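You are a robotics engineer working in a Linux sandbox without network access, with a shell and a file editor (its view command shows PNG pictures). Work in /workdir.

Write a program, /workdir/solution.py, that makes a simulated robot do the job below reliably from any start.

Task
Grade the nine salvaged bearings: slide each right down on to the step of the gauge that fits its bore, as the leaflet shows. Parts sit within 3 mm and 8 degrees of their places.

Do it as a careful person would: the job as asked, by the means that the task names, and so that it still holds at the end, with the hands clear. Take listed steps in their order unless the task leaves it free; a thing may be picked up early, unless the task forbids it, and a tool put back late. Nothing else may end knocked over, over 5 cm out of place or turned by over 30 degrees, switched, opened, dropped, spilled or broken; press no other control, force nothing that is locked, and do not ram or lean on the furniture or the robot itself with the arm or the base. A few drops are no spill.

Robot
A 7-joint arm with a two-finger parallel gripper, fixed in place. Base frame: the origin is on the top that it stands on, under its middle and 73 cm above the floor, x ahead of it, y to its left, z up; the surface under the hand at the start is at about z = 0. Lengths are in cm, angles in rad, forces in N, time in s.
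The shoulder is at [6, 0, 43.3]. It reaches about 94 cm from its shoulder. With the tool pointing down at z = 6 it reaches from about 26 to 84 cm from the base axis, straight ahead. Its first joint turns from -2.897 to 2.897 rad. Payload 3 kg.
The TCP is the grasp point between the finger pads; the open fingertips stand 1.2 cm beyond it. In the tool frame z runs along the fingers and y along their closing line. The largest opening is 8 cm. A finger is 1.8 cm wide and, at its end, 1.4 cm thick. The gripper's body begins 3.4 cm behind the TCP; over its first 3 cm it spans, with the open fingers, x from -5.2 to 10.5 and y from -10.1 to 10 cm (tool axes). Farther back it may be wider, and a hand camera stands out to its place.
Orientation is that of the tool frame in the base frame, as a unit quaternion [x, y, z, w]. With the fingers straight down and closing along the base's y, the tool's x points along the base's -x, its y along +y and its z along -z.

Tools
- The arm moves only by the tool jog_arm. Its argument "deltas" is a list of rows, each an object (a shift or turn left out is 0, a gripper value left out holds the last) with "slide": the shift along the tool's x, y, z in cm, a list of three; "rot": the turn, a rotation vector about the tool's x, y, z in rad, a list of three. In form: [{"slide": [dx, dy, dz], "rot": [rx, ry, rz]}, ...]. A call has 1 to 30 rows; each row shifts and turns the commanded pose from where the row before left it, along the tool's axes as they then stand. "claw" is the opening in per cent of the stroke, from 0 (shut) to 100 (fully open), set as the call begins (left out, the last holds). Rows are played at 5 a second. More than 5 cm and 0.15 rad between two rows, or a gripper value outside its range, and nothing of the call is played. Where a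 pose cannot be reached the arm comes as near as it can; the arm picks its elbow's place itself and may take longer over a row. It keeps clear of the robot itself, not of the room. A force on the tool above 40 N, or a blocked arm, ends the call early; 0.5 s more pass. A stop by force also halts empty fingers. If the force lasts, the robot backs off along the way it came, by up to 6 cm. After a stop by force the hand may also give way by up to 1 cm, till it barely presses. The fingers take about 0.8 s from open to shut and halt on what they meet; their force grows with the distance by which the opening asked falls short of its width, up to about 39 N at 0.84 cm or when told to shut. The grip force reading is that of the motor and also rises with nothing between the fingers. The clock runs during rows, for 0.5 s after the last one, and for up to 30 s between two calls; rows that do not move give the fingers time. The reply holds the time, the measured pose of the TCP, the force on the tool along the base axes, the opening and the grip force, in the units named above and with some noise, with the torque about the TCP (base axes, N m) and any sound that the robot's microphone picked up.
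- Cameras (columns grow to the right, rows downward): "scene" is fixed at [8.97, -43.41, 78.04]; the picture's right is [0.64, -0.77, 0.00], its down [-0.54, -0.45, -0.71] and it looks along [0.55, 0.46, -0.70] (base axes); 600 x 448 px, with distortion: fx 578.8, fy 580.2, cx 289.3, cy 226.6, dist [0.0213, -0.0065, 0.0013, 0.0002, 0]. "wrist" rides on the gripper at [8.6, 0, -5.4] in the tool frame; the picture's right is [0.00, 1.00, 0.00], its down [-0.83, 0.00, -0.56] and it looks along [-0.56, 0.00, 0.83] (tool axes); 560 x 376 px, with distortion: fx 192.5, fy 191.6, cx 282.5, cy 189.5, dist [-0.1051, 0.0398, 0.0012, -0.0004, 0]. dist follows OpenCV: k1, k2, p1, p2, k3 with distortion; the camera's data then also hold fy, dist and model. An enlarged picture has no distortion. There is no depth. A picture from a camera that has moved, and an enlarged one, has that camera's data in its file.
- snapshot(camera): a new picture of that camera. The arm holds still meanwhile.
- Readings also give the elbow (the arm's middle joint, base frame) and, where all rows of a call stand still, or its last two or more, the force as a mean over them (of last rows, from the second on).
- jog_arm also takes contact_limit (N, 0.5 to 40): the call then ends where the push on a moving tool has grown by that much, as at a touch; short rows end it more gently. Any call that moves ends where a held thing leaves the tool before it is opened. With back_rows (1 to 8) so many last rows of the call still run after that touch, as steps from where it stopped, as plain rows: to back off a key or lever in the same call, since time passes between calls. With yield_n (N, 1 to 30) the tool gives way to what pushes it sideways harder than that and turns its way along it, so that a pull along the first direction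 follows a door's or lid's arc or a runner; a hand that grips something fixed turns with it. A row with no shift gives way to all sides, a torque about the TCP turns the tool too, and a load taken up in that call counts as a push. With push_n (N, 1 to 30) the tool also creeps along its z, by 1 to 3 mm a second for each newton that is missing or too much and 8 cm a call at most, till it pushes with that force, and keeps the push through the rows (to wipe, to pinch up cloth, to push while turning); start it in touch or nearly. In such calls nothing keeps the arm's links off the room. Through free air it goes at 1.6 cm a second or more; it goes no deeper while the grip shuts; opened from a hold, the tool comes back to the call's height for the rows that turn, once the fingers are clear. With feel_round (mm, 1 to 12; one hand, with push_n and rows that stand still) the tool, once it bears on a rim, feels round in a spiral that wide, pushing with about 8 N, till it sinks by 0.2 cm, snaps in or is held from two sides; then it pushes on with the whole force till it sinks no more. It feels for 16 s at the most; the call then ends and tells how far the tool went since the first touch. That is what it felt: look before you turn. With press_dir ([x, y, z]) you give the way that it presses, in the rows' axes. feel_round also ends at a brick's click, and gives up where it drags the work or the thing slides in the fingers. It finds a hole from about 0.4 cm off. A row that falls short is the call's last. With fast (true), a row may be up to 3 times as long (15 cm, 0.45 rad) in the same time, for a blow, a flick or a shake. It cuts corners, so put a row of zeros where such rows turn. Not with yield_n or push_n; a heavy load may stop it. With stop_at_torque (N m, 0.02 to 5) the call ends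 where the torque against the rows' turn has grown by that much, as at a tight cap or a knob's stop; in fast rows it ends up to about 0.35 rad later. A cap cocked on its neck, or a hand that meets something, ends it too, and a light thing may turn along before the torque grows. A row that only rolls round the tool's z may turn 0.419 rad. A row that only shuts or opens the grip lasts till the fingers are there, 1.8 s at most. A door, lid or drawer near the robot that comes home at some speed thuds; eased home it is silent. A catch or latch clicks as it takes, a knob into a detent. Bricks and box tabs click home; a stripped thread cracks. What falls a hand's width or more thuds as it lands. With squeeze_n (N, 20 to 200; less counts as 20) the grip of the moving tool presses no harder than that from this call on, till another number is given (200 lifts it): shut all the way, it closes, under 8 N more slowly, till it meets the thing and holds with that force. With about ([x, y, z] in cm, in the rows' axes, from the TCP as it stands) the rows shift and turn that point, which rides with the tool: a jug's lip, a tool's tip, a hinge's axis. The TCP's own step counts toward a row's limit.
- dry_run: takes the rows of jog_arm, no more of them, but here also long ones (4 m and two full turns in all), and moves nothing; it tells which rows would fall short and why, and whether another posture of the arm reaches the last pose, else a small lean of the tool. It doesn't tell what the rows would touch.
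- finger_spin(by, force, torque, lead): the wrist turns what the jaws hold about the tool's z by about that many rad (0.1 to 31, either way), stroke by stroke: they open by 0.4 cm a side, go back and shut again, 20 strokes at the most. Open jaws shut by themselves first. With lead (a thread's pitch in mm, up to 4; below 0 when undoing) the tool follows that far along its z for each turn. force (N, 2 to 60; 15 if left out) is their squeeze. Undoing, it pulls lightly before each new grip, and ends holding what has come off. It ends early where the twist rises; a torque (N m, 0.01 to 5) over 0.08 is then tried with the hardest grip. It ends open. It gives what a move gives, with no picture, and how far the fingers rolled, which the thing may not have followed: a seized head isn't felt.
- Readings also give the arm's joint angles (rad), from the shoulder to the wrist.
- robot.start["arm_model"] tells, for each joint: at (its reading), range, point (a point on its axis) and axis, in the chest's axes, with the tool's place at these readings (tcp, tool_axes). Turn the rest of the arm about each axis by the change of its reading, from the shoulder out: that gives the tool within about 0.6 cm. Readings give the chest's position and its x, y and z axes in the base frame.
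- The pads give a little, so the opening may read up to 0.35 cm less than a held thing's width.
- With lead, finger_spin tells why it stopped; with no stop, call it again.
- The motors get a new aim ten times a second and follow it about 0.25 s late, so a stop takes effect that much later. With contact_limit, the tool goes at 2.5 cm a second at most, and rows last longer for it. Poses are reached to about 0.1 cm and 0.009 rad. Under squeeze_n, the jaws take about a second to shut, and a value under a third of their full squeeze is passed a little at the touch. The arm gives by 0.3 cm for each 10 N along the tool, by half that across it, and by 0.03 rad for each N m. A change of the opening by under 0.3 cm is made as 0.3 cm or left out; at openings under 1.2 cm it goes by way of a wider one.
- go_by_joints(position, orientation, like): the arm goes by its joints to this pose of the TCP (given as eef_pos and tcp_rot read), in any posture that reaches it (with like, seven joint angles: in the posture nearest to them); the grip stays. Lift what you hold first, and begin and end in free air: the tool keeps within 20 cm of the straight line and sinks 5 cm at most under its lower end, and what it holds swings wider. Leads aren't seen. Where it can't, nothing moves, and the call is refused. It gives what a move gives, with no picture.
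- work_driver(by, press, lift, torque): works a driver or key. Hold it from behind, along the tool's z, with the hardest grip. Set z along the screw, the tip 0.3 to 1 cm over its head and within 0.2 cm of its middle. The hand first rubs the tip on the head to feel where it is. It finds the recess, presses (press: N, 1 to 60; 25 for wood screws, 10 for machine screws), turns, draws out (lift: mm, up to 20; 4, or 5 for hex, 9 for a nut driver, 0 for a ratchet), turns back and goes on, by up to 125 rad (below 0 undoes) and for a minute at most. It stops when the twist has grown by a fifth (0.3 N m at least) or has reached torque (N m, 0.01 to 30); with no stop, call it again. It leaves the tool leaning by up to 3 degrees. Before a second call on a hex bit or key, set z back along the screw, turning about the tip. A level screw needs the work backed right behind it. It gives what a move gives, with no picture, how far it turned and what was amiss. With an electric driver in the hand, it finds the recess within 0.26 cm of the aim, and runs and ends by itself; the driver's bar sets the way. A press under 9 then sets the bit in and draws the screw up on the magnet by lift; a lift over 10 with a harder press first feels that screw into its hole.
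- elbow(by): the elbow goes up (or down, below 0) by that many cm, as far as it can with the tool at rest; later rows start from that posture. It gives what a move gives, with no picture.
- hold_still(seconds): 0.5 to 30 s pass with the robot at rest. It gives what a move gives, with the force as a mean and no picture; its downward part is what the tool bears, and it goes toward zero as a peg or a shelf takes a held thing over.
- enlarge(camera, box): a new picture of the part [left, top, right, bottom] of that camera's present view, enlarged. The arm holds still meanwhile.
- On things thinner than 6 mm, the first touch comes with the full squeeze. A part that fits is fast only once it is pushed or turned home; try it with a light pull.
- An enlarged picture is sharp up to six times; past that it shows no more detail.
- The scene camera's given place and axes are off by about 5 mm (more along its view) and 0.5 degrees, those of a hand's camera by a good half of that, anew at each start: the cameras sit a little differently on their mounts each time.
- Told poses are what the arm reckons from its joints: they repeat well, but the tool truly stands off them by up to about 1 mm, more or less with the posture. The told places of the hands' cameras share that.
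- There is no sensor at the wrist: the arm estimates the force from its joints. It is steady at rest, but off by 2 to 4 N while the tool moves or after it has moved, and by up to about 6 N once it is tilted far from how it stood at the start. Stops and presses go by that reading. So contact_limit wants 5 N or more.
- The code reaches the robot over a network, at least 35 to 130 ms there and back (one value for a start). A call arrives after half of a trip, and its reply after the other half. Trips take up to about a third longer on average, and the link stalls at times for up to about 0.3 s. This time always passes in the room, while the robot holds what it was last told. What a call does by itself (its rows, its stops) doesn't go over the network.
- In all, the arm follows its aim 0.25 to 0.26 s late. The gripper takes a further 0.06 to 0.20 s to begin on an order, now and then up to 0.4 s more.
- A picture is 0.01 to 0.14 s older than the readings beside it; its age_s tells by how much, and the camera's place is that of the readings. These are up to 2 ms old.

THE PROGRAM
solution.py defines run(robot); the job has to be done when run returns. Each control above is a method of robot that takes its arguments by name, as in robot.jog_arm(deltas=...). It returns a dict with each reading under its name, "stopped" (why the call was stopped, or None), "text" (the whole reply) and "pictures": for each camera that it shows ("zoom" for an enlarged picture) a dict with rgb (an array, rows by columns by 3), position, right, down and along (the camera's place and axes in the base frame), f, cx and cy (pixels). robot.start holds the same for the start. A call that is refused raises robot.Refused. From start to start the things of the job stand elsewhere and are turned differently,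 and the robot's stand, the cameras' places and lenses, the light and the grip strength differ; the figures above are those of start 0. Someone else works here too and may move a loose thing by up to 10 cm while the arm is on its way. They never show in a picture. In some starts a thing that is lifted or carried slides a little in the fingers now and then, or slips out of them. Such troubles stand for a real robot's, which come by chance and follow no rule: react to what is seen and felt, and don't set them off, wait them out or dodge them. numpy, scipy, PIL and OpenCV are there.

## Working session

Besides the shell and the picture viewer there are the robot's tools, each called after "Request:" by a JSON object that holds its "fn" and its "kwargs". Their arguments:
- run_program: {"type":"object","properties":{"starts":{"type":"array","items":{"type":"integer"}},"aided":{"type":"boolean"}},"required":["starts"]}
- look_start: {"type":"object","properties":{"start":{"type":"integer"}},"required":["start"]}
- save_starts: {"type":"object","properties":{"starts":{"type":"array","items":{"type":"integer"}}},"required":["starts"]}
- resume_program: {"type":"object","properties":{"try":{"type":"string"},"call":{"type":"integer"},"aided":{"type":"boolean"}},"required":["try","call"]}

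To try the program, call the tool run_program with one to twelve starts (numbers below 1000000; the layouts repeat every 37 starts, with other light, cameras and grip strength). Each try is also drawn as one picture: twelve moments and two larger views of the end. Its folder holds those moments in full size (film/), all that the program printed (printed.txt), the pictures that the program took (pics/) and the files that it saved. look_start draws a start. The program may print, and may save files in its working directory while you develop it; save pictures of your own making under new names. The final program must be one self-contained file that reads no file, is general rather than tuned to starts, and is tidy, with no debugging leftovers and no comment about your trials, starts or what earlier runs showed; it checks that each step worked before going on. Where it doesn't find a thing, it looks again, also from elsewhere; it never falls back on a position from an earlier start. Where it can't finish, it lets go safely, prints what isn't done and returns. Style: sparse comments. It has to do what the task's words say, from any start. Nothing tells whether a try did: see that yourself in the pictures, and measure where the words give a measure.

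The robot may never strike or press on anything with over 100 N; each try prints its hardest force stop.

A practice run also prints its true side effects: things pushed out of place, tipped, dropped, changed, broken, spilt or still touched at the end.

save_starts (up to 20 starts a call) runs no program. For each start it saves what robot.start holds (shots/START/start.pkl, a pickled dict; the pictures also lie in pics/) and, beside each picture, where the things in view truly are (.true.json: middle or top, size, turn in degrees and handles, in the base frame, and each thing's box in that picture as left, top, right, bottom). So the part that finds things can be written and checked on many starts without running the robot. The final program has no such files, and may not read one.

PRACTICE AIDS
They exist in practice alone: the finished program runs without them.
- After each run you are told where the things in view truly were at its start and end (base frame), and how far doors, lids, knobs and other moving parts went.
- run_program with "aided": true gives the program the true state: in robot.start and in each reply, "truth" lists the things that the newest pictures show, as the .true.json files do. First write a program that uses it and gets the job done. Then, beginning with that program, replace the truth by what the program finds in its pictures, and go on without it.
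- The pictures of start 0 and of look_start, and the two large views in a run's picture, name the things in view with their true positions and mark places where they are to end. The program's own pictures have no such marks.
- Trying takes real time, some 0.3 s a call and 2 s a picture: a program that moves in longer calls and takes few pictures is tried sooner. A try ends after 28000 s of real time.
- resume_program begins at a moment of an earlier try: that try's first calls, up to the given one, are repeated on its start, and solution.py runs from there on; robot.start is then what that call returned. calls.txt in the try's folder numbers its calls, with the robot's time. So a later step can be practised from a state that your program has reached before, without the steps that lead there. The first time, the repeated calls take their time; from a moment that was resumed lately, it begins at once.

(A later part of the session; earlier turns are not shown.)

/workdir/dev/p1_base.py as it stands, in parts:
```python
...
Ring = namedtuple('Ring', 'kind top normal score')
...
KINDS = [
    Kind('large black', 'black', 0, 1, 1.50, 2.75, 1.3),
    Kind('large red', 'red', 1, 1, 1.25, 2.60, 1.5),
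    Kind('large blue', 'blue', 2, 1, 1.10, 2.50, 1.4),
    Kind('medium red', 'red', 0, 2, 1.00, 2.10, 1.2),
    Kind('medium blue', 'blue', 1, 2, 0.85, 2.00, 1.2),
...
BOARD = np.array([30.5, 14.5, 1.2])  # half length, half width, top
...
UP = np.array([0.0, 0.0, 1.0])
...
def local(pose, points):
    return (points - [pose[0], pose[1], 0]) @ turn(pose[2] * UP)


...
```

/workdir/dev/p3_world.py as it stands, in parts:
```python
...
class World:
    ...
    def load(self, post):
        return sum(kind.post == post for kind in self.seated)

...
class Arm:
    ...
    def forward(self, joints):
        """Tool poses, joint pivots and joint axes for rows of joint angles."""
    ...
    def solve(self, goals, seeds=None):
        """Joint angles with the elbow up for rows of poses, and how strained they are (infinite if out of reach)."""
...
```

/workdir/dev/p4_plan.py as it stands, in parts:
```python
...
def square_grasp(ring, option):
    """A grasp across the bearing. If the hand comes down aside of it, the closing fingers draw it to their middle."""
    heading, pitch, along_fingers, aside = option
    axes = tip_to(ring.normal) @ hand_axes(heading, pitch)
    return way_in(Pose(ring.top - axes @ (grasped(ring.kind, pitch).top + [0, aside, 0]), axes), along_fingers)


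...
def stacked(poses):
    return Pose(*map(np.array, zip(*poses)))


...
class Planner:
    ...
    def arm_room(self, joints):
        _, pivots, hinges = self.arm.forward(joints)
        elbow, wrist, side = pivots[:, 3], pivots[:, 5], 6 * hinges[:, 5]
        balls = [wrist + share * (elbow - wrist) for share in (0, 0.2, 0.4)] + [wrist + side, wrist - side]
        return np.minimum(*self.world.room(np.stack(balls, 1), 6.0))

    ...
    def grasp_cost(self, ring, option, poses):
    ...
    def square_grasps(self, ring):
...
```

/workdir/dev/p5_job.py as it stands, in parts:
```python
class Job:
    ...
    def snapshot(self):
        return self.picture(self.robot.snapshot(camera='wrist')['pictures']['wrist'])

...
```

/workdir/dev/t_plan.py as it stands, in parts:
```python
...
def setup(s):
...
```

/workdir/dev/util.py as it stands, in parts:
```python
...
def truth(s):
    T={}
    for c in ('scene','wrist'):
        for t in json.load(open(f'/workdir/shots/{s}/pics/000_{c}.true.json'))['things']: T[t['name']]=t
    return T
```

```bash
cd /workdir/runs; sed -n 25,62p 042_start132/calls.txt | tr '\n' ';'; echo; ls 042_start132/pics | grep png | sed -n 1,40p | tr '\n' ' '
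```

```text
25 43.6 s jog_arm;26 43.8 s enlarge;27 47.3 s dry_run;28 50.7 s jog_arm;29 50.9 s enlarge;30 53.4 s dry_run;31 55.4 s jog_arm;32 55.5 s enlarge;33 67.0 s dry_run;34 68.8 s jog_arm;35 68.9 s enlarge;36 73.5 s jog_arm;37 75.5 s jog_arm;38 77.9 s jog_arm;39 80.3 s jog_arm;40 81.4 s jog_arm;41 82.8 s jog_arm;42 83.2 s dry_run;43 84.9 s jog_arm;44 85.0 s enlarge;45 101.3 s dry_run;46 103.5 s jog_arm;47 103.6 s enlarge;48 107.7 s jog_arm;49 109.5 s jog_arm;50 111.5 s jog_arm;51 112.5 s jog_arm;52 114.4 s jog_arm;53 114.5 s enlarge;54 116.1 s dry_run;55 118.9 s jog_arm;56 119.0 s enlarge;57 120.8 s jog_arm;58 121.1 s enlarge;59 124.7 s jog_arm;60 128.6 s jog_arm;61 130.6 s jog_arm;62 132.2 s jog_arm;
000_scene.png 000_wrist.png 005_wrist.png 006_zoom.png 010_wrist.png 013_zoom.png 014_zoom.png 018_zoom.png 019_zoom.png 023_zoom.png 024_zoom.png 028_zoom.png 032_zoom.png 036_zoom.png 040_zoom.png 044_zoom.png 055_zoom.png 059_zoom.png 067_zoom.png 070_zoom.png 073_zoom.png 079_zoom.png 083_zoom.png 090_zoom.png 094_zoom.png 096_zoom.png 103_zoom.png 108_zoom.png 115_zoom.png 118_zoom.png 120_zoom.png 126_zoom.png 129_zoom.png 133_zoom.png 136_zoom.png 143_zoom.png 148_zoom.png 150_zoom.png 156_zoom.png 159_zoom.png 
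```

View /workdir/runs/043_start139/film.png

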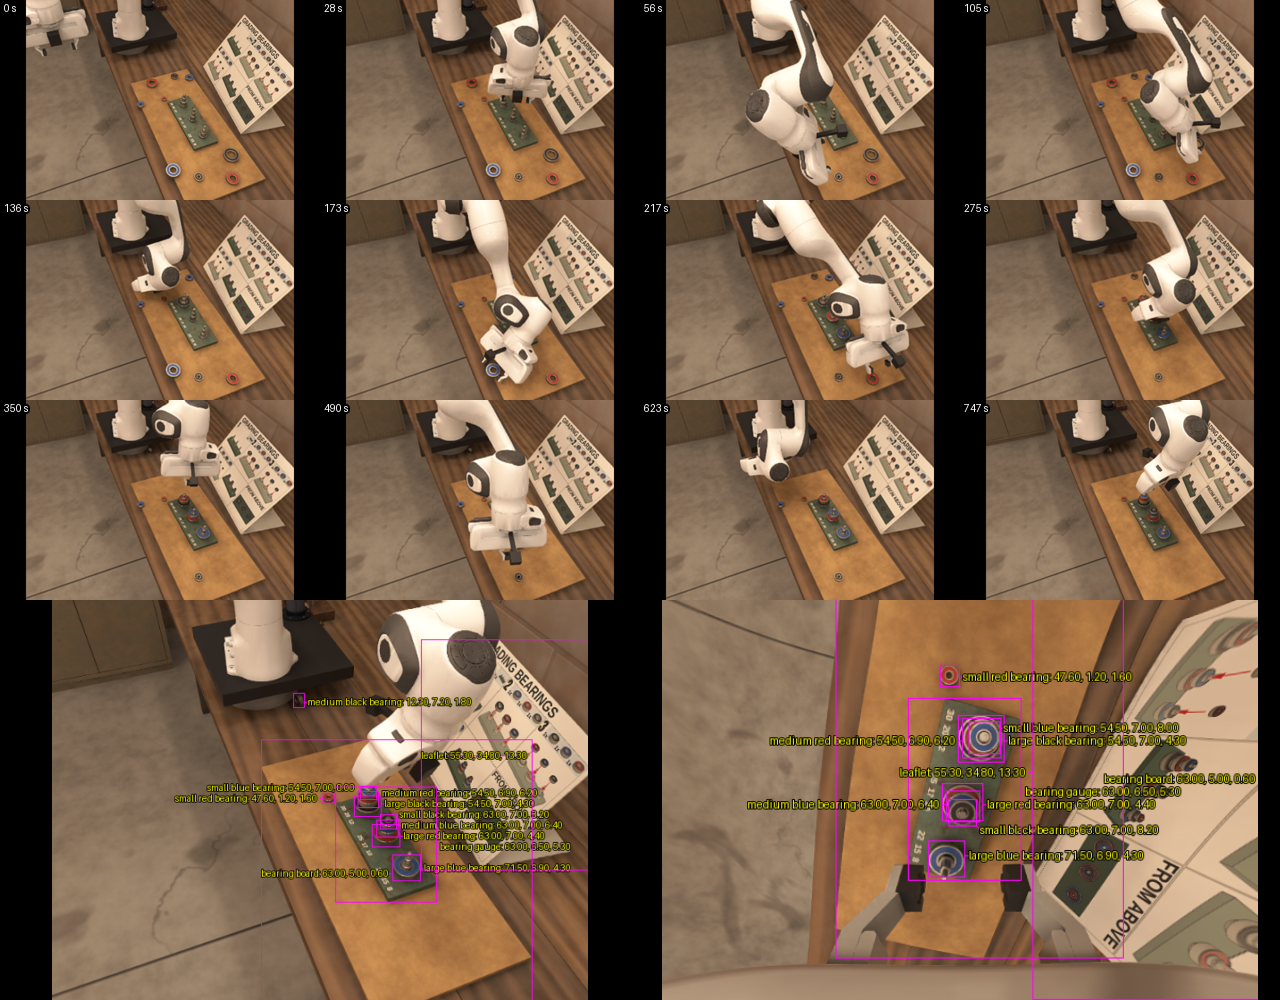

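View /workdir/runs/043_start145/film.png

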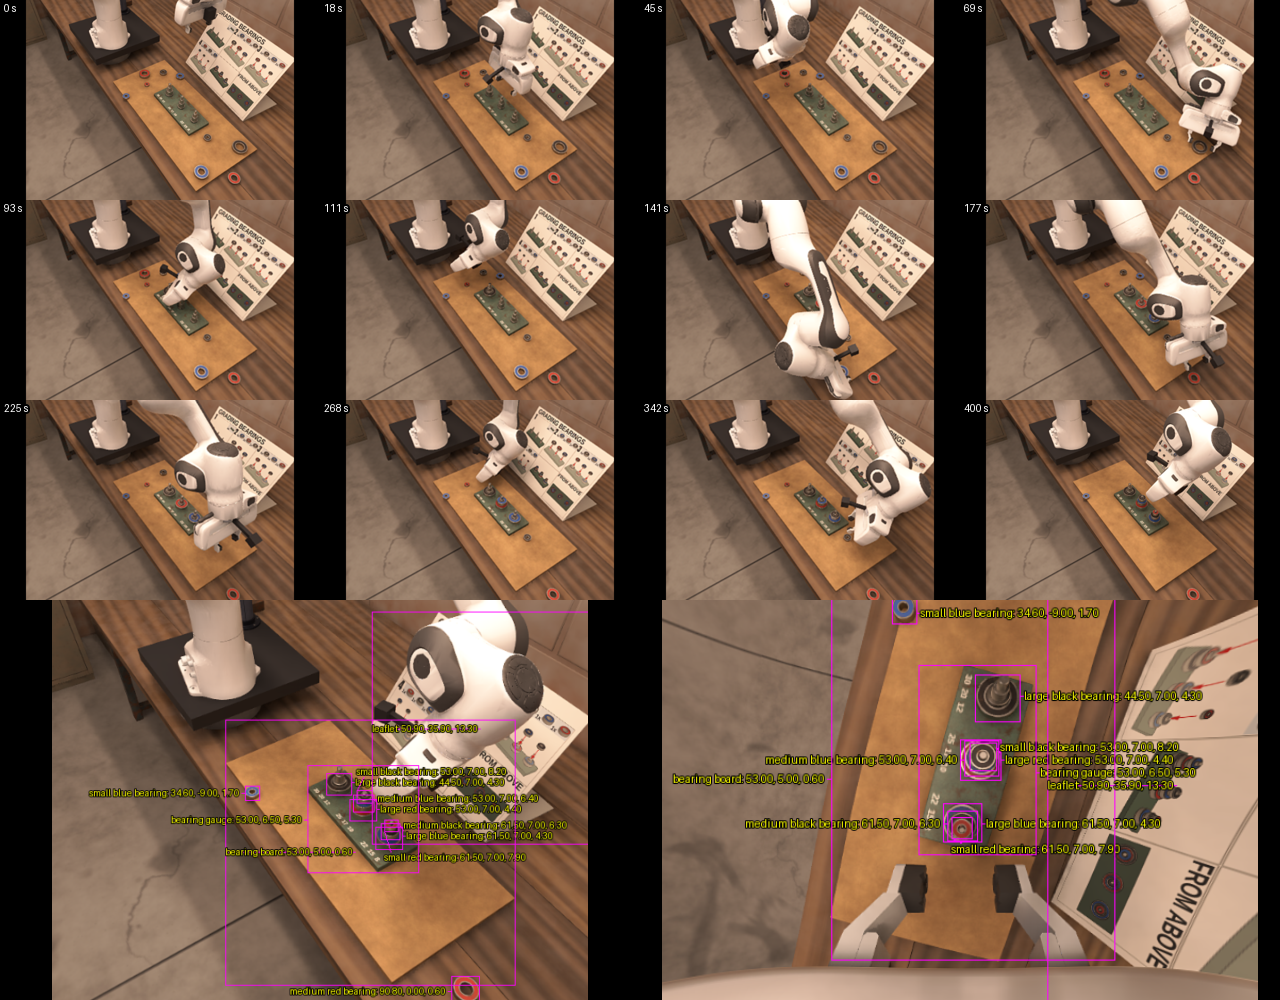

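```bash
cd /workdir/runs; cat 043_start145/calls.txt | sed -n 85,150p | tr '\n' ';'; echo; echo; cat 043_start139/calls.txt | sed -n 140,230p | tr '\n' ';'; echo; ls 043_start139/pics | grep png | tr '\n' ' '; cd ../dev; ls; cat debug.py; cat t_plan.py; cat t_why.py
```

```text
85 153.2 s enlarge;86 154.9 s jog_arm;87 155.0 s enlarge;88 158.2 s jog_arm;89 163.0 s jog_arm;90 164.9 s jog_arm;91 166.5 s jog_arm;92 166.5 s enlarge;93 170.1 s dry_run;94 176.7 s jog_arm;95 177.9 s jog_arm;96 177.9 s enlarge;97 181.7 s jog_arm;98 183.7 s jog_arm;99 186.1 s jog_arm;100 188.4 s jog_arm;101 189.3 s jog_arm;102 190.9 s jog_arm;103 191.2 s dry_run;104 192.8 s jog_arm;105 193.8 s elbow;106 193.9 s enlarge;107 198.7 s dry_run;108 199.8 s jog_arm;109 199.8 s enlarge;110 204.0 s dry_run;111 204.9 s jog_arm;112 205.0 s enlarge;113 209.9 s dry_run;114 210.8 s jog_arm;115 210.9 s enlarge;116 215.9 s dry_run;117 216.9 s jog_arm;118 216.9 s enlarge;119 224.8 s dry_run;120 229.4 s jog_arm;121 229.4 s enlarge;122 233.7 s jog_arm;123 235.4 s jog_arm;124 237.4 s jog_arm;125 238.3 s jog_arm;126 239.7 s jog_arm;127 239.7 s enlarge;128 240.7 s dry_run;129 243.3 s jog_arm;130 244.4 s elbow;131 244.4 s enlarge;132 246.2 s jog_arm;133 246.2 s enlarge;134 249.0 s jog_arm;135 253.3 s jog_arm;136 255.3 s jog_arm;137 256.6 s jog_arm;138 256.7 s enlarge;139 259.5 s dry_run;140 262.0 s jog_arm;141 262.1 s enlarge;142 265.7 s jog_arm;143 267.6 s jog_arm;144 269.8 s jog_arm;145 270.7 s jog_arm;146 272.3 s jog_arm;147 272.4 s enlarge;148 273.3 s dry_run;149 276.7 s jog_arm;150 276.7 s enlarge;

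140 261.2 s jog_arm;141 262.6 s jog_arm;142 262.6 s enlarge;143 263.5 s dry_run;144 266.4 s jog_arm;145 266.5 s enlarge;146 268.2 s jog_arm;147 268.3 s enlarge;148 271.1 s jog_arm;149 275.5 s jog_arm;150 277.4 s jog_arm;151 278.8 s jog_arm;152 278.8 s enlarge;153 282.3 s dry_run;154 285.1 s jog_arm;155 285.2 s enlarge;156 288.9 s jog_arm;157 290.9 s jog_arm;158 292.8 s jog_arm;159 293.8 s jog_arm;160 295.1 s jog_arm;161 295.2 s enlarge;162 296.5 s dry_run;163 298.3 s jog_arm;164 300.1 s jog_arm;165 300.5 s dry_run;166 302.1 s jog_arm;167 302.1 s enlarge;168 306.8 s dry_run;169 308.2 s jog_arm;170 308.2 s enlarge;171 312.1 s dry_run;172 313.9 s jog_arm;173 314.0 s enlarge;174 316.7 s dry_run;175 318.7 s jog_arm;176 318.7 s enlarge;177 327.6 s dry_run;178 330.0 s jog_arm;179 330.1 s enlarge;180 334.8 s dry_run;181 338.0 s jog_arm;182 338.0 s enlarge;183 339.4 s dry_run;184 341.2 s jog_arm;185 341.2 s enlarge;186 343.2 s dry_run;187 349.7 s jog_arm;188 351.3 s jog_arm;189 352.6 s elbow;190 352.6 s enlarge;191 357.4 s dry_run;192 364.0 s jog_arm;193 370.6 s jog_arm;194 371.9 s jog_arm;195 372.0 s enlarge;196 378.8 s dry_run;197 385.4 s jog_arm;198 385.4 s enlarge;199 391.0 s dry_run;200 393.1 s jog_arm;201 393.2 s enlarge;202 396.2 s dry_run;203 399.2 s jog_arm;204 399.3 s enlarge;205 400.2 s dry_run;206 403.6 s jog_arm;207 403.6 s enlarge;208 406.2 s dry_run;209 410.3 s jog_arm;210 410.4 s enlarge;211 411.0 s dry_run;212 414.7 s jog_arm;213 414.8 s enlarge;214 415.6 s dry_run;215 419.1 s jog_arm;216 419.2 s enlarge;217 419.9 s dry_run;218 422.9 s jog_arm;219 422.9 s enlarge;220 423.5 s dry_run;221 425.7 s jog_arm;222 425.7 s enlarge;223 426.8 s dry_run;224 432.1 s jog_arm;225 432.2 s enlarge;226 433.5 s dry_run;227 437.5 s jog_arm;228 437.5 s enlarge;229 439.7 s dry_run;230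 446.3 s jog_arm;
000_scene.png 000_wrist.png 005_wrist.png 006_zoom.png 010_wrist.png 013_zoom.png 014_zoom.png 018_zoom.png 019_zoom.png 024_zoom.png 025_zoom.png 029_zoom.png 030_zoom.png 034_zoom.png 038_zoom.png 039_zoom.png 043_zoom.png 047_zoom.png 057_zoom.png 061_zoom.png 069_zoom.png 073_zoom.png 075_zoom.png 081_zoom.png 085_zoom.png 092_zoom.png 096_zoom.png 098_zoom.png 104_zoom.png 108_zoom.png 115_zoom.png 118_zoom.png 121_zoom.png 125_zoom.png 127_zoom.png 131_zoom.png 133_zoom.png 139_zoom.png 143_zoom.png 149_zoom.png 153_zoom.png 155_zoom.png 161_zoom.png 164_zoom.png 171_zoom.png 174_zoom.png 176_zoom.png 182_zoom.png 185_zoom.png 192_zoom.png 198_zoom.png 202_zoom.png 205_zoom.png 208_zoom.png 212_zoom.png 215_zoom.png 218_zoom.png 224_zoom.png 230_zoom.png 233_zoom.png 237_zoom.png 240_zoom.png 243_zoom.png 246_zoom.png 250_zoom.png 253_zoom.png 256_zoom.png 259_zoom.png 262_zoom.png 266_zoom.png 270_zoom.png 275_zoom.png 280_zoom.png 283_zoom.png 286_zoom.png 289_zoom.png 294_zoom.png 298_zoom.png 299_zoom.png 302_zoom.png 305_zoom.png 308_zoom.png 311_zoom.png 312_zoom.png 316_zoom.png 319_zoom.png 322_zoom.png 325_zoom.png 326_zoom.png 329_zoom.png 332_zoom.png 335_zoom.png 338_zoom.png 339_zoom.png 343_zoom.png 346_zoom.png 349_zoom.png 352_zoom.png 353_zoom.png 356_zoom.png 359_zoom.png 362_zoom.png 365_zoom.png 366_zoom.png 370_zoom.png 373_zoom.png 376_zoom.png 379_zoom.png 380_zoom.png 383_zoom.png 386_zoom.png 389_zoom.png 392_zoom.png 393_zoom.png 397_zoom.png 400_zoom.png 403_zoom.png 406_zoom.png 407_zoom.png 410_zoom.png 413_zoom.png 416_zoom.png 419_zoom.png 420_zoom.png 424_zoom.png 427_zoom.png 430_zoom.png 433_zoom.png 434_zoom.png 437_zoom.png 443_zoom.png 446_zoom.png 449_zoom.png 454_zoom.png 458_zoom.png 464_zoom.png 470_zoom.png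 472_zoom.png 477_zoom.png base.py
brief.sh
build.sh
debug.py
fit2.py
fit3.py
fitmodel.py
kin.py
m005.npy
mont.py
p1_base.py
p2_vision.py
p3_world.py
p4_plan.py
p5_job.py
plotlay.py
probe.py
rl.py
solution_clean_042.py
t_alike.py
t_cast.py
t_coarse.py
t_col.py
t_col2.py
t_foot.py
t_leaf.py
t_leaf2.py
t_leaf3.py
t_mc.py
t_mc2.py
t_mc3.py
t_plan.py
t_radii.py
t_scores.py
t_unroll.py
t_view.py
t_wall.py
t_why.py
util.py
x_drop.py
x_drop2.py
x_entry.py
x_foot.py
x_lost.py
x_moved.py


import pickle, time, traceback
np.set_printoptions(precision=2, suppress=True, linewidth=200)
LOG = []
LIMIT = 3000
T0 = time.time()
TRUTH = {}
NPIC = [0]
def _wrap(owner, name, show):
    f = getattr(owner, name) if not isinstance(owner, dict) else owner[name]
    def g(*a, **k):
        t = time.process_time()
        r = f(*a, **k)
        try:
            m = show(r, *a, **k)
            if m is not None: print('  [%4.0f %.1f] %s:' % (time.time() - T0, time.process_time() - t, name), m, flush=True)
        except Exception: traceback.print_exc()
        return r
    if isinstance(owner, dict): owner[name] = g
    else: setattr(owner, name, g)
def _err(ring):
    t = TRUTH.get(ring.kind.name + ' bearing')
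    c = ring.top - ring.kind.width / 2 * ring.normal
    s = '%s %.2f c %s tilt %.1f' % (ring.kind.name, ring.score, c, np.degrees(angle(ring.normal, UP)))
    return s if t is None else s + ' ERR %s/%s' % (c - t['centre'], t['tilt'])
def _perr(p, name):
    t = TRUTH.get(name)
    if p is None: return None
    return np.r_[p[:2], np.degrees(p[2])] if t is None else ('ERR', np.r_[p[:2] - t['centre'][:2], (np.degrees(p[2]) - t['yaw'] + 180) % 360 - 180])
class Spy:
    def __init__(s, robot):
        s.r = robot; s.start = robot.start; s.Refused = robot.Refused
        for t in robot.start.get('truth') or []: TRUTH[t['name']] = t
    def __getattr__(s, n):
        def f(**k):
            if time.time() - T0 > LIMIT: raise KeyError('watchdog')
            r = getattr(s.r, n)(**k)
            for t in r.get('truth') or []: TRUTH[t['name']] = t
            if r.get('pictures'): NPIC[0] += 1; next(iter(r['pictures'].values()))['n'] = NPIC[0]
            if r.get('stopped'): print('    STOP', n, r['stopped'][:90], r.get('eef_pos'), r.get('force'), r.get('width'))
            if 'would fall short' in r: print('    DRY', r['would fall short'])
            extra = [k for k in r if k not in s.start and k not in ('truth', 'would fall short', 'mean force') and not k.startswith('joints') and r[k] != '']
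            if extra: print('    EXTRA', {k: r[k] for k in extra})
            return r
        return f
G = globals()
_n = lambda p: '#%s' % p.data.get('n')
_wrap(G, 'find_plate', lambda r, p: (_n(p), _perr(r[0], 'bearing gauge'), round(float(r[1]), 2)))
_wrap(G, 'find_leaflet', lambda r, *a: (_perr(r[0], 'leaflet'), round(float(r[1]), 2)))
_wrap(G, 'find_board', lambda r, *a: (_perr(r[0], 'bearing board'), round(float(r[1]), 2)))
def _lp(r, p, post, load, foot, *a):
    LOG.append(('post', p.data.get('n'), p.position, p.axes, post, foot, a, r)); return '%s post %d shift %s score %.2f' % (_n(p), post, r[0] - foot, r[1])
_wrap(G, 'locate_post', _lp)
_wrap(G, 'calibrate', lambda r, *a: (r[0][:3], 1000 * r[0][3:], _perr(r[1], 'bearing gauge'), 10 * r[2]))
def _fr(r, p, kinds, pl):
    best = {}
    for x in r: best.setdefault(x.kind, x)
    LOG.append(('rings', p.data.get('n'), p.position, p.axes, [k.name for k in kinds], pl.__name__, [(x.kind.name, x.top, x.normal, x.score) for x in r], dict(TRUTH)))
    return _n(p) + ' ' + pl.__name__ + ''.join('\n        ' + _err(x) for x in best.values())
_wrap(G, 'find_rings', _fr)
_wrap(Job, 'go', lambda r, j, *a: 'cost %.1f opt %s at %s q %s plan-q %s' % (r.cost, np.degrees(r.option), j.arm.pose.position, j.arm.joints, j.arm.joints - r.joints))
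_wrap(Job, 'measure_held', lambda r, j: 'top %s pitch %.1f roll %.1f w %.2f' % (j.held.top, np.degrees(np.arctan2(j.held.normal[0], -j.held.normal[2])), np.degrees(j.held.normal[1]), j.arm.width))
_wrap(Job, 'grade', lambda r, j, k: '======== %s %s %s' % (k.name, k in j.world.seated, TRUTH.get(k.name + ' bearing', {}).get('centre')))
_run = run
def run(robot):
    try: _run(Spy(robot))
    except Exception: traceback.print_exc(file=__import__('sys').stdout)
    for _ in range(28): print(' ' * 100)
    pickle.dump(LOG, open('log.pkl', 'wb'))
import pickle,time,sys,types
from util import truth
exec(''.join(open(f).read() for f in ('p1_base.py','p2_vision.py','p3_world.py','p4_plan.py')))
np.set_printoptions(precision=2,suppress=True,linewidth=200)
def setup(s):
    d=pickle.load(open(f'../shots/{s}/start.pkl','rb')); T=truth(s)
    arm=Arm(types.SimpleNamespace(start=d)); w=World()
    pose=lambda t: np.r_[t['centre'][:2],np.radians(t['yaw'])]
    if 'bearing gauge' in T: w.gauge=pose(T['bearing gauge'])
    else:
        g=find_plate(Picture(d['pictures']['scene']))[0]; g[2]=np.round(g[2]/(np.pi/4))*np.pi/4
        if np.cos(g[2])*g[0]+np.sin(g[2])*g[1]<0: g[2]+=np.pi
        w.gauge=g
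    w.board=np.r_[placed(w.gauge,[0,-1.5,0])[:2],w.gauge[2]]
    w.leaflet=pose(T['leaflet']) if 'leaflet' in T else find_leaflet([Picture(d['pictures']['scene'])],w.gauge)[0]
    for k in KINDS:
        t=T.get(k.name+' bearing')
        if t is None: print('   missing',k.name); continue
        c=np.array(t['centre']); n=UP
        if t['tilt']:
            l=local(w.board,c); e=np.abs(l[:2])-BOARD[:2]; o=np.zeros(3); o[e.argmax()]=np.sign(l[e.argmax()])
            a=np.radians(t['tilt']); n=turn(w.board[2]*UP)@o*np.sin(a)+UP*np.cos(a)
            c[2]=k.outer*np.sin(a)+k.width/2*np.cos(a)-0.02
        else: c[2]=t['foot_top_z'][0]+k.width/2
        w.loose[k]=w.settled(Ring(k,c+n*k.width/2,n,1))
    return arm,w,Planner(arm,w)
def rte(P,j,pts):
    r=P.route(j,pts,True)
    return (r,'S') if r else (P.route(j,pts,False),'j')
if __name__=='__main__':
  for s in map(int,sys.argv[1:]):
    arm,w,P=setup(s); print('start',s,'gauge',w.gauge)
    for k in KINDS:
        if k not in w.loose: continue
        r=w.loose[k]; t=time.time(); rt=None
        for n,g in enumerate(islice(P.grasps(r),25)):
            t1=time.time(); rt,m1=rte(P,g.joints,hand_points(opening_for(k)))
            if rt: break
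        if rt is None: print('  ',k.name,'NO GRASP',r.top,r.normal); del w.loose[k]; continue
        t2=time.time(); arm.joints=g.joints; del w.loose[k]
        if len(g.option)==5: print('  ',k.name,'SKEW',n,g.cost,np.degrees(g.option),g.poses[-1].axes[:,1]@r.normal,t1-t); w.seated.append(k); continue
        h=grasped(k,g.option[1]); rt2=None
        for n2,p in enumerate(islice(P.seatings(h),25)):
            t3=time.time(); rt2,m2=rte(P,p.joints,hand_points(2*k.outer,h)); t4=time.time()
            if rt2: break
        if rt2 is None: print('  ',k.name,'NO PLACE'); continue
        arm.joints=p.joints
        w.seated.append(k)
        path=np.array([local(w.board,x.position) for x in rt2])
        print('   %-12s'%k.name,r.top,'tilt %2.0f'%np.degrees(angle(r.normal,UP)),'grasp#%d %.1f'%(n,g.cost),np.degrees(g.option[:2]).round(),g.option[2],m1,len(rt),'| place#%d'%n2,('%.1f'%p.cost,round(np.degrees(p.option[0]-w.gauge[2])),float(p.option[1])),m2,len(rt2),'maxz %.0f miny %.0f'%(path[:,2].max(),path[:,1].min()),'t %.1f %.1f %.1f %.1f'%(t1-t,t2-t1,t3-t2,t4-t3),flush=True)
from t_plan import *
def table(arm,w,P,r):
  k=r.kind
  for af in (0,1):
    print('along fingers',af)
    for pitch in range(-30,91,10):
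      line=''
      for h in range(-180,180,15):
        opt=(np.radians(h),np.radians(pitch),af); poses=square_grasp(r,opt)
        L=along(poses); pts=hand_points(opening_for(k))
        cloud=L.position[:,None]+pts[:,:3]@poses[0].axes.T
        g=(w.to_ground(cloud)-pts[:,3]).min(); pa=w.to_parts(cloud,pts[:,3],k).min(); st=(w.to_stand(cloud)-0.5-pts[:,3]).min(); lf=(w.to_leaflet(cloud)-1-pts[:,3]).min()
        own=disc_distance(cloud,r.top,r.normal,k.outer,k.width).min()
        j,strain=arm.solve(stacked(poses[-1:])); j0,s0=arm.solve(stacked(poses[:1]),j)
        c=('g' if g<0.05 else '')+('p' if pa<0.05 else '')+('S' if st<0.05 else '')+('L' if lf<0.05 else '')+('o' if own<0.25 else '')+('R' if not np.isfinite(strain[0]+s0[0]) else '')+('A' if min(P.arm_room(j)[0],P.arm_room(j0)[0])<0 else '')
        line+='%-6s'%(c or '..')
      print('%3d'%pitch,line)
  print('    '+''.join('%-6d'%h for h in range(-180,180,15)))
if __name__=='__main__':
  s=int(sys.argv[1]); k=KINDS[int(sys.argv[2])]
  arm,w,P=setup(s)
  for o in KINDS[:KINDS.index(k)]: w.loose.pop(o,None); w.seated.append(o)
  r=w.loose[k]; print(r, w.leaflet, w.gauge)
  table(arm,w,P,r)
```

```bash
cd /workdir/dev; cat util.py; cat > t_reach.py <<'E'
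from t_plan import *
import os
R=[]
for s in os.listdir('../shots'):
    try: T=truth(int(s))
    except Exception as e: continue
    for n,t in T.items():
        if n.endswith('bearing'):
            c=np.array(t['centre']); a=np.arctan2(c[1],c[0]-6)
            R.append((np.hypot(c[0]-6,c[1]),np.linalg.norm(c-[6,0,43.3]),np.hypot(*c[:2]),s,n,c))
print(len(R))
R.sort(key=lambda r:-r[1])
for r in R[:16]: print('%.1f %.1f %.1f'%r[:3],*r[3:])
R.sort(key=lambda r:r[0])
for r in R[:16]: print('%.1f %.1f %.1f'%r[:3],*r[3:])
arm,w,P=setup(2001); print(arm.limits, arm.pivots)
E
python t_reach.py; nproc
```

```text
import numpy as np, cv2, json, pickle, glob
def load(path):
    p=json.load(open(path[:-4]+'.json'))
    for k in ('position','right','down','along','dist'):
        if k in p: p[k]=np.array(p[k],float)
    p['rgb']=cv2.imread(path)[:,:,::-1].copy()
    return p
def proj(p,X):
    X=np.asarray(X,float)-p['position']
    z=X@p['along']; x=X@p['right']/z; y=X@p['down']/z
    if 'dist' in p:
        k1,k2,p1,p2,k3=p['dist']; r=x*x+y*y; g=1+r*(k1+r*(k2+r*k3))
        x,y=x*g+2*p1*x*y+p2*(r+2*x*x), y*g+p1*(r+2*y*y)+2*p2*x*y
    return np.stack([p['f']*x+p['cx'],p.get('fy',p['f'])*y+p['cy']],-1)
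def ortho(p,x0,x1,y0,y1,z,s):
    xs=np.arange(x0,x1,1/s); ys=np.arange(y1,y0,-1/s)
    X,Y=np.meshgrid(xs,ys); uv=proj(p,np.stack([X,Y,np.full_like(X,z)],-1)).astype(np.float32)
    return cv2.remap(p['rgb'],uv[...,0],uv[...,1],cv2.INTER_LINEAR)
def truth(s):
    T={}
    for c in ('scene','wrist'):
        for t in json.load(open(f'/workdir/shots/{s}/pics/000_{c}.true.json'))['things']: T[t['name']]=t
    return T
2304
84.2 93.9 90.2 2100 medium red bearing [89.8  8.6  1.8]
84.2 93.9 90.2 2063 medium red bearing [89.8  8.6  1.8]
84.2 93.9 90.2 2026 medium red bearing [89.8  8.6  1.8]
84.2 93.9 90.2 2137 medium red bearing [89.8  8.6  1.8]
84.2 93.9 90.2 2174 medium red bearing [89.8  8.6  1.8]
84.2 93.9 90.2 28 medium red bearing [89.8  8.6  1.8]
83.5 93.5 89.5 2050 medium red bearing [89.4  4.9  1.4]
83.5 93.5 89.5 2161 medium red bearing [89.4  4.9  1.4]
83.5 93.5 89.5 2198 medium red bearing [89.4  4.9  1.4]
83.5 93.5 89.5 2087 medium red bearing [89.4  4.9  1.4]
83.5 93.5 89.5 2124 medium red bearing [89.4  4.9  1.4]
83.5 93.5 89.5 2013 medium red bearing [89.4  4.9  1.4]
83.5 93.5 89.5 15 medium red bearing [89.4  4.9  1.4]
83.5 93.5 89.5 1014 medium red bearing [89.4  4.9  1.4]
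82.9 92.7 88.9 2094 medium red bearing [88.4  9.4  1.8]
82.9 92.7 88.9 2057 medium red bearing [88.4  9.4  1.8]
14.5 45.1 20.5 2197 medium black bearing [20.5  0.2  0.6]
14.5 45.1 20.5 2123 medium black bearing [20.5  0.2  0.6]
14.5 45.1 20.5 2160 medium black bearing [20.5  0.2  0.6]
14.5 45.1 20.5 14 medium black bearing [20.5  0.2  0.6]
14.5 45.1 20.5 2012 medium black bearing [20.5  0.2  0.6]
14.5 45.1 20.5 1013 medium black bearing [20.5  0.2  0.6]
14.5 45.1 20.5 2049 medium black bearing [20.5  0.2  0.6]
14.5 45.1 20.5 2086 medium black bearing [20.5  0.2  0.6]
14.9 44.5 20.6 29 large red bearing [20.  -5.1  1.4]
14.9 44.5 20.6 2138 large red bearing [20.  -5.1  1.4]
14.9 44.5 20.6 2064 large red bearing [20.  -5.1  1.4]
14.9 44.5 20.6 2101 large red bearing [20.  -5.1  1.4]
14.9 44.5 20.6 2175 large red bearing [20.  -5.1  1.4]
15.6 44.4 20.2 2118 medium black bearing [ 16.5 -11.6   1.8]
15.6 44.4 20.2 2192 medium black bearing [ 16.5 -11.6   1.8]
15.6 44.4 20.2 9 medium black bearing [ 16.5 -11.6   1.8]
[[-2.76 -1.63 -2.76  0.6  -2.76 -0.43 -3.53]
 [ 2.75  1.62  2.75  2.93  2.75  3.01  1.97]] [[ 5.98 -0.01 43.3 ]
 [ 5.98 -0.01 43.3 ]
 [-1.   -3.85 73.88]
 [ 5.88  0.19 75.96]
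 [34.99 17.07 55.71]
 [34.99 17.07 55.71]
 [42.61 21.47 45.01]]
2
```

Request:
{"fn": "save_starts", "kwargs": {"starts": [139,145]}}

```text
shots/139: start.pkl, pics/000_scene.true.json, pics/000_wrist.true.json
shots/145: start.pkl, pics/000_scene.true.json, pics/000_wrist.true.json
```

```bash
cd /workdir/dev; cat > t_map.py <<'E'
from t_plan import *
arm,w,P=setup(145); w.loose.clear()
def flat(k,x,y):
    z=1.2 if (np.abs(local(w.board,np.array([x,y,0.]))[:2])<BOARD[:2]).all() else 0
    return Ring(k,np.array([x,y,z+k.width]),UP,1)
k=KINDS[3]
if sys.argv[1]=='far':
  for x in (89,89.5,90,90.4,90.8,91.2):
    r=flat(k,x,0); t=time.time()
    g=next(P.square_grasps(r),None)
    print(x, None if g is None else (round(g.cost,1),np.degrees(g.option[:2]),g.joints), '%.1f'%(time.time()-t),flush=True)
else:
  w.board=w.board+[10,0,0]; w.gauge=w.gauge+[10,0,0]
  for x in (10,12,14,16,18,20):
    line=''
    for y in (-20,-16,-12,-8,-4,0,4,8,12,16,20,24):
        r=flat(k,x,y); g=next(P.square_grasps(r),None)
        line+='%12s'%('-' if g is None else '%.0f:%d/%d'%(g.cost,*np.round(np.degrees(g.option[:2]))))
    print(x,line,flush=True)
E
export OMP_NUM_THREADS=1; (python t_map.py far > far.txt &) ; timeout 560 python t_map.py near; cat far.txt
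```

```text
10     1:-75/40    2:-90/50           -           -           -           -           -           -           -           -           -     2:90/50
12     1:-75/40    2:-90/50           -           -           -           -           -           -           -           -           -     2:90/50
14     1:-75/40    2:-90/50           -           -           -           -           -           -           -           -           -     2:90/50
16     1:-60/40    1:-60/50    6:-75/50           -           -           -           -           -           -           -           -     2:90/50
18     1:-60/35    1:-60/45    2:-15/50      2:0/50    4:-15/50           -     4:15/50      2:0/50      2:0/50      2:0/50    2:-15/50     1:15/45
20     1:-60/35    1:-45/40    1:-30/45    1:-30/50    1:-15/50      1:0/50     1:15/50     1:15/50     1:15/50     1:30/45     1:60/35     1:75/30
89 (np.float64(2.2), array([-180.,   30.]), array([-0.  ,  1.26,  0.  ,  1.12,  0.  ,  0.24, -3.14])) 3.2
89.5 (np.float64(2.5), array([-180.,   30.]), array([-0.  ,  1.28,  0.  ,  1.08,  0.  ,  0.26, -3.14])) 3.1
90 (np.float64(2.9), array([-180.,   35.]), array([-0.  ,  1.3 ,  0.  ,  1.09,  0.  ,  0.14, -3.14])) 2.7
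90.4 (np.float64(5.5), array([150.,  40.]), array([ 0.15,  1.31, -0.28,  1.05, -0.59,  0.27, -1.94])) 3.1
90.8 None 2.8
91.2 None 2.6
```

```bash
cd /workdir/dev; cat mont.py; cd ../runs/043_start145/pics; ls | grep png | sed -n 20,36p | tr '\n' ' '
```

```text
import sys,cv2,numpy as np
def mont(files,out,cols=3,w=600,h=448):
    ims=[]
    for f in files:
        i=cv2.imread(f) if isinstance(f,str) else f
        s=min(w/i.shape[1],h/i.shape[0]); i=cv2.resize(i,None,fx=s,fy=s,interpolation=cv2.INTER_AREA if s<1 else cv2.INTER_CUBIC)
        c=np.zeros((h,w,3),np.uint8); c[:i.shape[0],:i.shape[1]]=i[:h,:w]
        if isinstance(f,str): cv2.putText(c,f.split('/')[-1][:-4],(3,14),0,0.45,(0,255,0),1)
        ims.append(c)
    while len(ims)%cols: ims.append(np.zeros((h,w,3),np.uint8))
    cv2.imwrite(out,np.vstack([np.hstack(ims[i:i+cols]) for i in range(0,len(ims),cols)]))
if __name__=='__main__':
    cols,w,h=map(int,sys.argv[2].split(','))
    mont(sys.argv[3:],sys.argv[1],cols,w,h)
061_zoom.png 068_zoom.png 072_zoom.png 080_zoom.png 083_zoom.png 086_zoom.png 092_zoom.png 096_zoom.png 103_zoom.png 107_zoom.png 109_zoom.png 115_zoom.png 120_zoom.png 131_zoom.png 135_zoom.png 138_zoom.png 142_zoom.png 
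```

```bash
cd /workdir/dev; cat > t_far.py <<'E'
from t_plan import *
arm,w,P=setup(145); w.loose.clear()
for q4 in (0.3,0.47,0.6,0.7,0.8,0.9,1.0,1.1,1.2):
    j=np.array([[0,1.3,0,q4,0,0.14,-3.14]]); t,p,h=arm.forward(j)
    print(q4,np.linalg.norm(p[0,5]-p[0,0]).round(2),np.linalg.norm(t.position[0]-p[0,5]).round(2),t.position[0])
k=KINDS[3]
r=Ring(k,np.array([90.8,0,k.width]),UP,1)
for pitch in range(25,75,5):
    opt=np.array([-np.pi,np.radians(pitch),0,0]); poses=square_grasp(r,opt)
    j,s=arm.solve(stacked(poses[-1:])); t=arm.forward(j)[0]
    print(pitch,poses[-1].position,j[0],s,t.position[0]-poses[-1].position,P.arm_room(j),P.grasp_cost(r,opt,poses))
E
python t_far.py; cd ../runs/043_start145/pics;  python /workdir/dev/mont.py /workdir/dev/m.png 3,560,376 103_zoom.png 107_zoom.png 109_zoom.png 115_zoom.png 120_zoom.png 131_zoom.png
```

```text
0.3 71.69 22.5 [99.18  0.01 56.11]
0.47 71.94 22.5 [100.39   0.01  45.7 ]
0.6 71.78 22.5 [100.12   0.02  37.68]
0.7 71.45 22.5 [99.2   0.02 31.57]
0.8 70.95 22.5 [97.68  0.02 25.59]
0.9 70.27 22.5 [95.57  0.02 19.79]
1.0 69.42 22.5 [92.89  0.02 14.23]
1.1 68.4 22.5 [89.66  0.02  8.97]
1.2 67.2 22.5 [85.93  0.02  4.05]
25 [90.81  0.    1.62] [-0.    1.62  0.    0.6  -0.    0.65 -3.14] [inf] [-4.16  0.03 -2.46] [3.] 0
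30 [90.8  -0.    1.64] [-0.    1.62  0.    0.6  -0.    0.48 -3.14] [inf] [-1.28  0.01  0.23] [3.] 0
35 [90.8  -0.    1.65] [-0.    1.62  0.    0.6  -0.    0.3  -3.14] [inf] [1.05 0.   3.34] [3.] 0
40 [90.8   0.    1.65] [-0.    1.62  0.    0.63 -0.    0.14 -3.14] [inf] [ 2.16 -0.    5.41] [3.] 0
45 [90.8  -0.    1.63] [-0.    1.62  0.    0.68  0.   -0.   -3.14] [inf] [ 1.92 -0.    5.48] [3.] inf
50 [90.8  -0.    1.61] [-0.    1.62  0.    0.67  0.   -0.11 -3.14] [inf] [ 2.88 -0.    8.63] [3.] inf
55 [90.8  -0.    1.58] [-0.    1.62  0.    0.6  -0.   -0.2  -3.14] [inf] [ 4.38 -0.   14.05] [3.] inf
60 [90.8  -0.    1.53] [-0.    1.62  0.    0.6  -0.   -0.22 -3.14] [inf] [ 4.4   0.02 14.53] [3.] inf
65 [90.8   0.    1.47] [-0.    1.62  0.01  0.6  -0.   -0.22 -3.15] [inf] [ 4.4   0.15 14.59] [3.] inf
70 [90.8   0.    1.41] [ 0.    1.62  0.02  0.6  -0.01 -0.22 -3.16] [inf] [ 4.4   0.68 14.67] [3.] inf
```

View /workdir/dev/m.png

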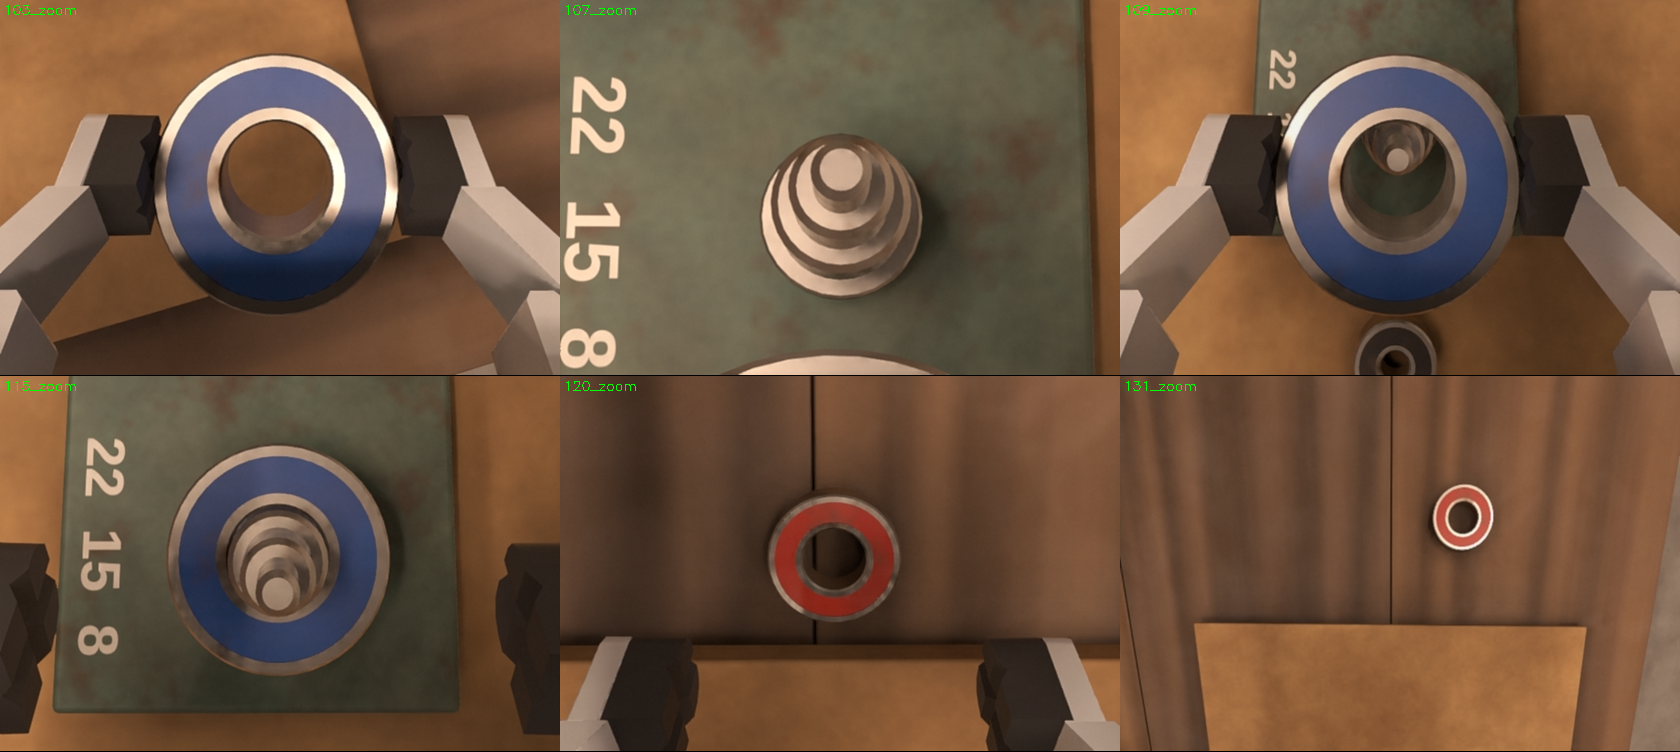

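```bash
cd /workdir/dev; cat > t_odds.py <<'E'
from t_plan import *
import os,collections
L={}
for s in os.listdir('../shots'):
    try: T=truth(int(s))
    except Exception as e: continue
    for n,t in T.items():
        if n.endswith('bearing'): L[int(s)%37,n]=np.array(t['centre'])
rng=np.random.default_rng(0)
for k in KINDS:
    C=np.array([c for (l,n),c in L.items() if n==k.name+' bearing'])
    a=rng.uniform(0,6.283,(4000,len(C))); d=rng.uniform(3,10,a.shape)
    p=C[:,:2]+d[...,None]*np.stack([np.cos(a),np.sin(a)],-1)
    r=np.hypot(p[...,0]-6,p[...,1])+6
    near=(p[...,0]<17.5)&(p[...,1]>-14)&(p[...,1]<22.5)
    print('%-13s'%k.name,len(C),'>90.4 %.3f  90.4-91 %.3f  91-92.7 %.3f  near %.3f'%((r>90.4).mean(),((r>90.4)&(r<91)).mean(),((r>91)&(r<92.7)).mean(),near.mean()))
E
python t_odds.py; cd ../runs; grep -H "did not close\|not where it was\|place is unclear" 0[34]*/printed.txt | grep -v "^\S*:  " | cut -c1-120 | tail -60
```

```text
large black   37 >90.4 0.022  90.4-91 0.006  91-92.7 0.011  near 0.000
large red     37 >90.4 0.000  90.4-91 0.000  91-92.7 0.000  near 0.040
large blue    37 >90.4 0.011  90.4-91 0.004  91-92.7 0.006  near 0.000
medium red    37 >90.4 0.173  90.4-91 0.026  91-92.7 0.063  near 0.000
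medium blue   37 >90.4 0.000  90.4-91 0.000  91-92.7 0.000  near 0.001
medium black  37 >90.4 0.000  90.4-91 0.000  91-92.7 0.000  near 0.065
small blue    37 >90.4 0.000  90.4-91 0.000  91-92.7 0.000  near 0.003
small black   37 >90.4 0.008  90.4-91 0.002  91-92.7 0.004  near 0.000
small red     37 >90.4 0.000  90.4-91 0.000  91-92.7 0.000  near 0.000
041_start1016/printed.txt:large blue bearing: the fingers did not close on it
041_start114/printed.txt:small blue bearing: the fingers did not close on it
041_start2119/printed.txt:small blue bearing: the fingers did not close on it
042_start125/printed.txt:medium red bearing: the fingers did not close on it
042_start130/printed.txt:medium blue bearing: the fingers did not close on it
042_start132/printed.txt:large black bearing: the fingers did not close on it
043_start140/printed.txt:large black bearing: the fingers did not close on it
043_start145/printed.txt:medium red bearing: the fingers did not close on it
```

```bash
cd /workdir; cat > solution.py <<'E'
def run(robot):
    s=robot.start
    print({k:s[k] for k in ('time_s','eef_pos','tcp_rot','width','stopped') if k in s})
    print(s.get('text','')[:900])
    for i in range(8):
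        r=robot.snapshot(camera='scene')
        print(r['time_s'],[(t['centre'],t['tilt']) for t in r['truth'] if t['name']=='medium black bearing'])
        robot.hold_still(seconds=0.5)
E
cd runs/043_start139/pics; for n in 161 164 171 174 176; do python - <<E
import json;d=json.load(open('${n}_zoom.json'));print($n,d['position'],d['along'])
E
done
```

```text
161 [49.75, 6.74, 21.79] [0.0836, 0.0096, -0.9964]
164 [35.37, 14.79, 19.69] [0.0612, 0.0364, -0.9975]
171 [35.28, 14.76, 19.58] [0.0664, 0.0373, -0.9971]
174 [63.03, 6.85, 22.12] [0.0778, 0.0087, -0.9969]
176 [58.3, 6.66, 20.68] [0.0738, 0.0118, -0.9972]
```

Request:
{"fn": "resume_program", "kwargs": {"try": "043_start139", "call": 163, "aided": true}}

```text
start 139: the program crashed; ended at 298 s after 1 calls; force stops 0; side effects: none; picture: runs/045_start139/film.png
truly, at the start (base frame, cm): large black bearing middle [82.0, 13.0, 1.9], turned 0.0 degrees; medium red bearing middle [89.8, 8.6, 1.8], turned 17.0 degrees; small blue bearing middle [47.2, -9.4, 1.7], turned 140.0 degrees; large red bearing middle [36.8, -0.4, 2.0], turned -10.0 degrees; medium blue bearing middle [39.4, 17.3, 1.8], turned -61.0 degrees; small black bearing middle [85.2, -1.7, 1.7], turned -89.0 degrees; large blue bearing middle [80.1, -8.9, 1.9], turned -125.0 degrees; medium black bearing middle [36.0, 11.2, 1.8], turned -105.0 degrees; small red bearing middle [47.6, 1.2, 1.6], turned 61.0 degrees
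truly, at the end (base frame, cm): large black bearing middle [54.5, 7.0, 4.3], turned 93.0 degrees; medium red bearing middle [54.5, 6.9, 6.2], turned -163.0 degrees; small blue bearing middle [47.2, -9.4, 1.7], turned 140.0 degrees; large red bearing middle [63.0, 7.0, 4.4], turned 80.0 degrees; medium blue bearing middle [63.0, 7.0, 6.4], turned -91.0 degrees; small black bearing middle [85.2, -1.7, 1.7], turned -89.0 degrees; large blue bearing middle [71.5, 6.9, 4.3], turned -156.0 degrees; medium black bearing middle [23.3, 9.0, 1.8], turned -169.0 degrees; small red bearing middle [47.6, 1.2, 1.6], turned 61.0 degrees; bearing gauge middle [63.0, 6.5, 5.3], turned 0.0 degrees; bearing board middle [63.0, 5.0, 0.6], turned 0.0 degrees; leaflet middle [55.3, 34.8, 13.3], turned -8.0 degrees
{'time_s': 298.3, 'eef_pos': [55.69, 7.64, 14.36], 'tcp_rot': [0.128, 0.946, 0.042, -0.295], 'width': 0.0, 'stopped': 'stopped in row 6: the held thing left the tool; the commanded pose is now the measured one'}
time_s: 298.3
eef_pos: [55.69, 7.64, 14.36]
tcp_rot: [0.128, 0.946, 0.042, -0.295]
force: [-1.2, -1.1, 0.3]
ft_torque: [0.1, -0.08, 0.06]
width: 0.0
grasp_force: 33.4
joint angles: [-0.175, 0.668, 0.274, 1.906, 0.04, 1.159, 0.335]
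elbow: [31.79, -2.31, 63.2]
joints allow a turn about the tool's z of: [1.92, -4.538]
chest position: [0.02, 0.02, 43.29]
chest axes: [[1.0, -0.0001, 0.0], [0.0001, 1.0, 0.0], [0.0, 0.0, 1.0]]
stopped in row 6: the held thing left the tool; the commanded pose is now the measured one
Traceback (most recent call last):
  File "solution.py", line 7, in run
    print(r['time_s'],[(t['centre'],t['tilt']) for t in r['truth'] if t['name']=='medium black bearing'])
          ~^^^^^^^^^^
KeyError: 'time_s'
```

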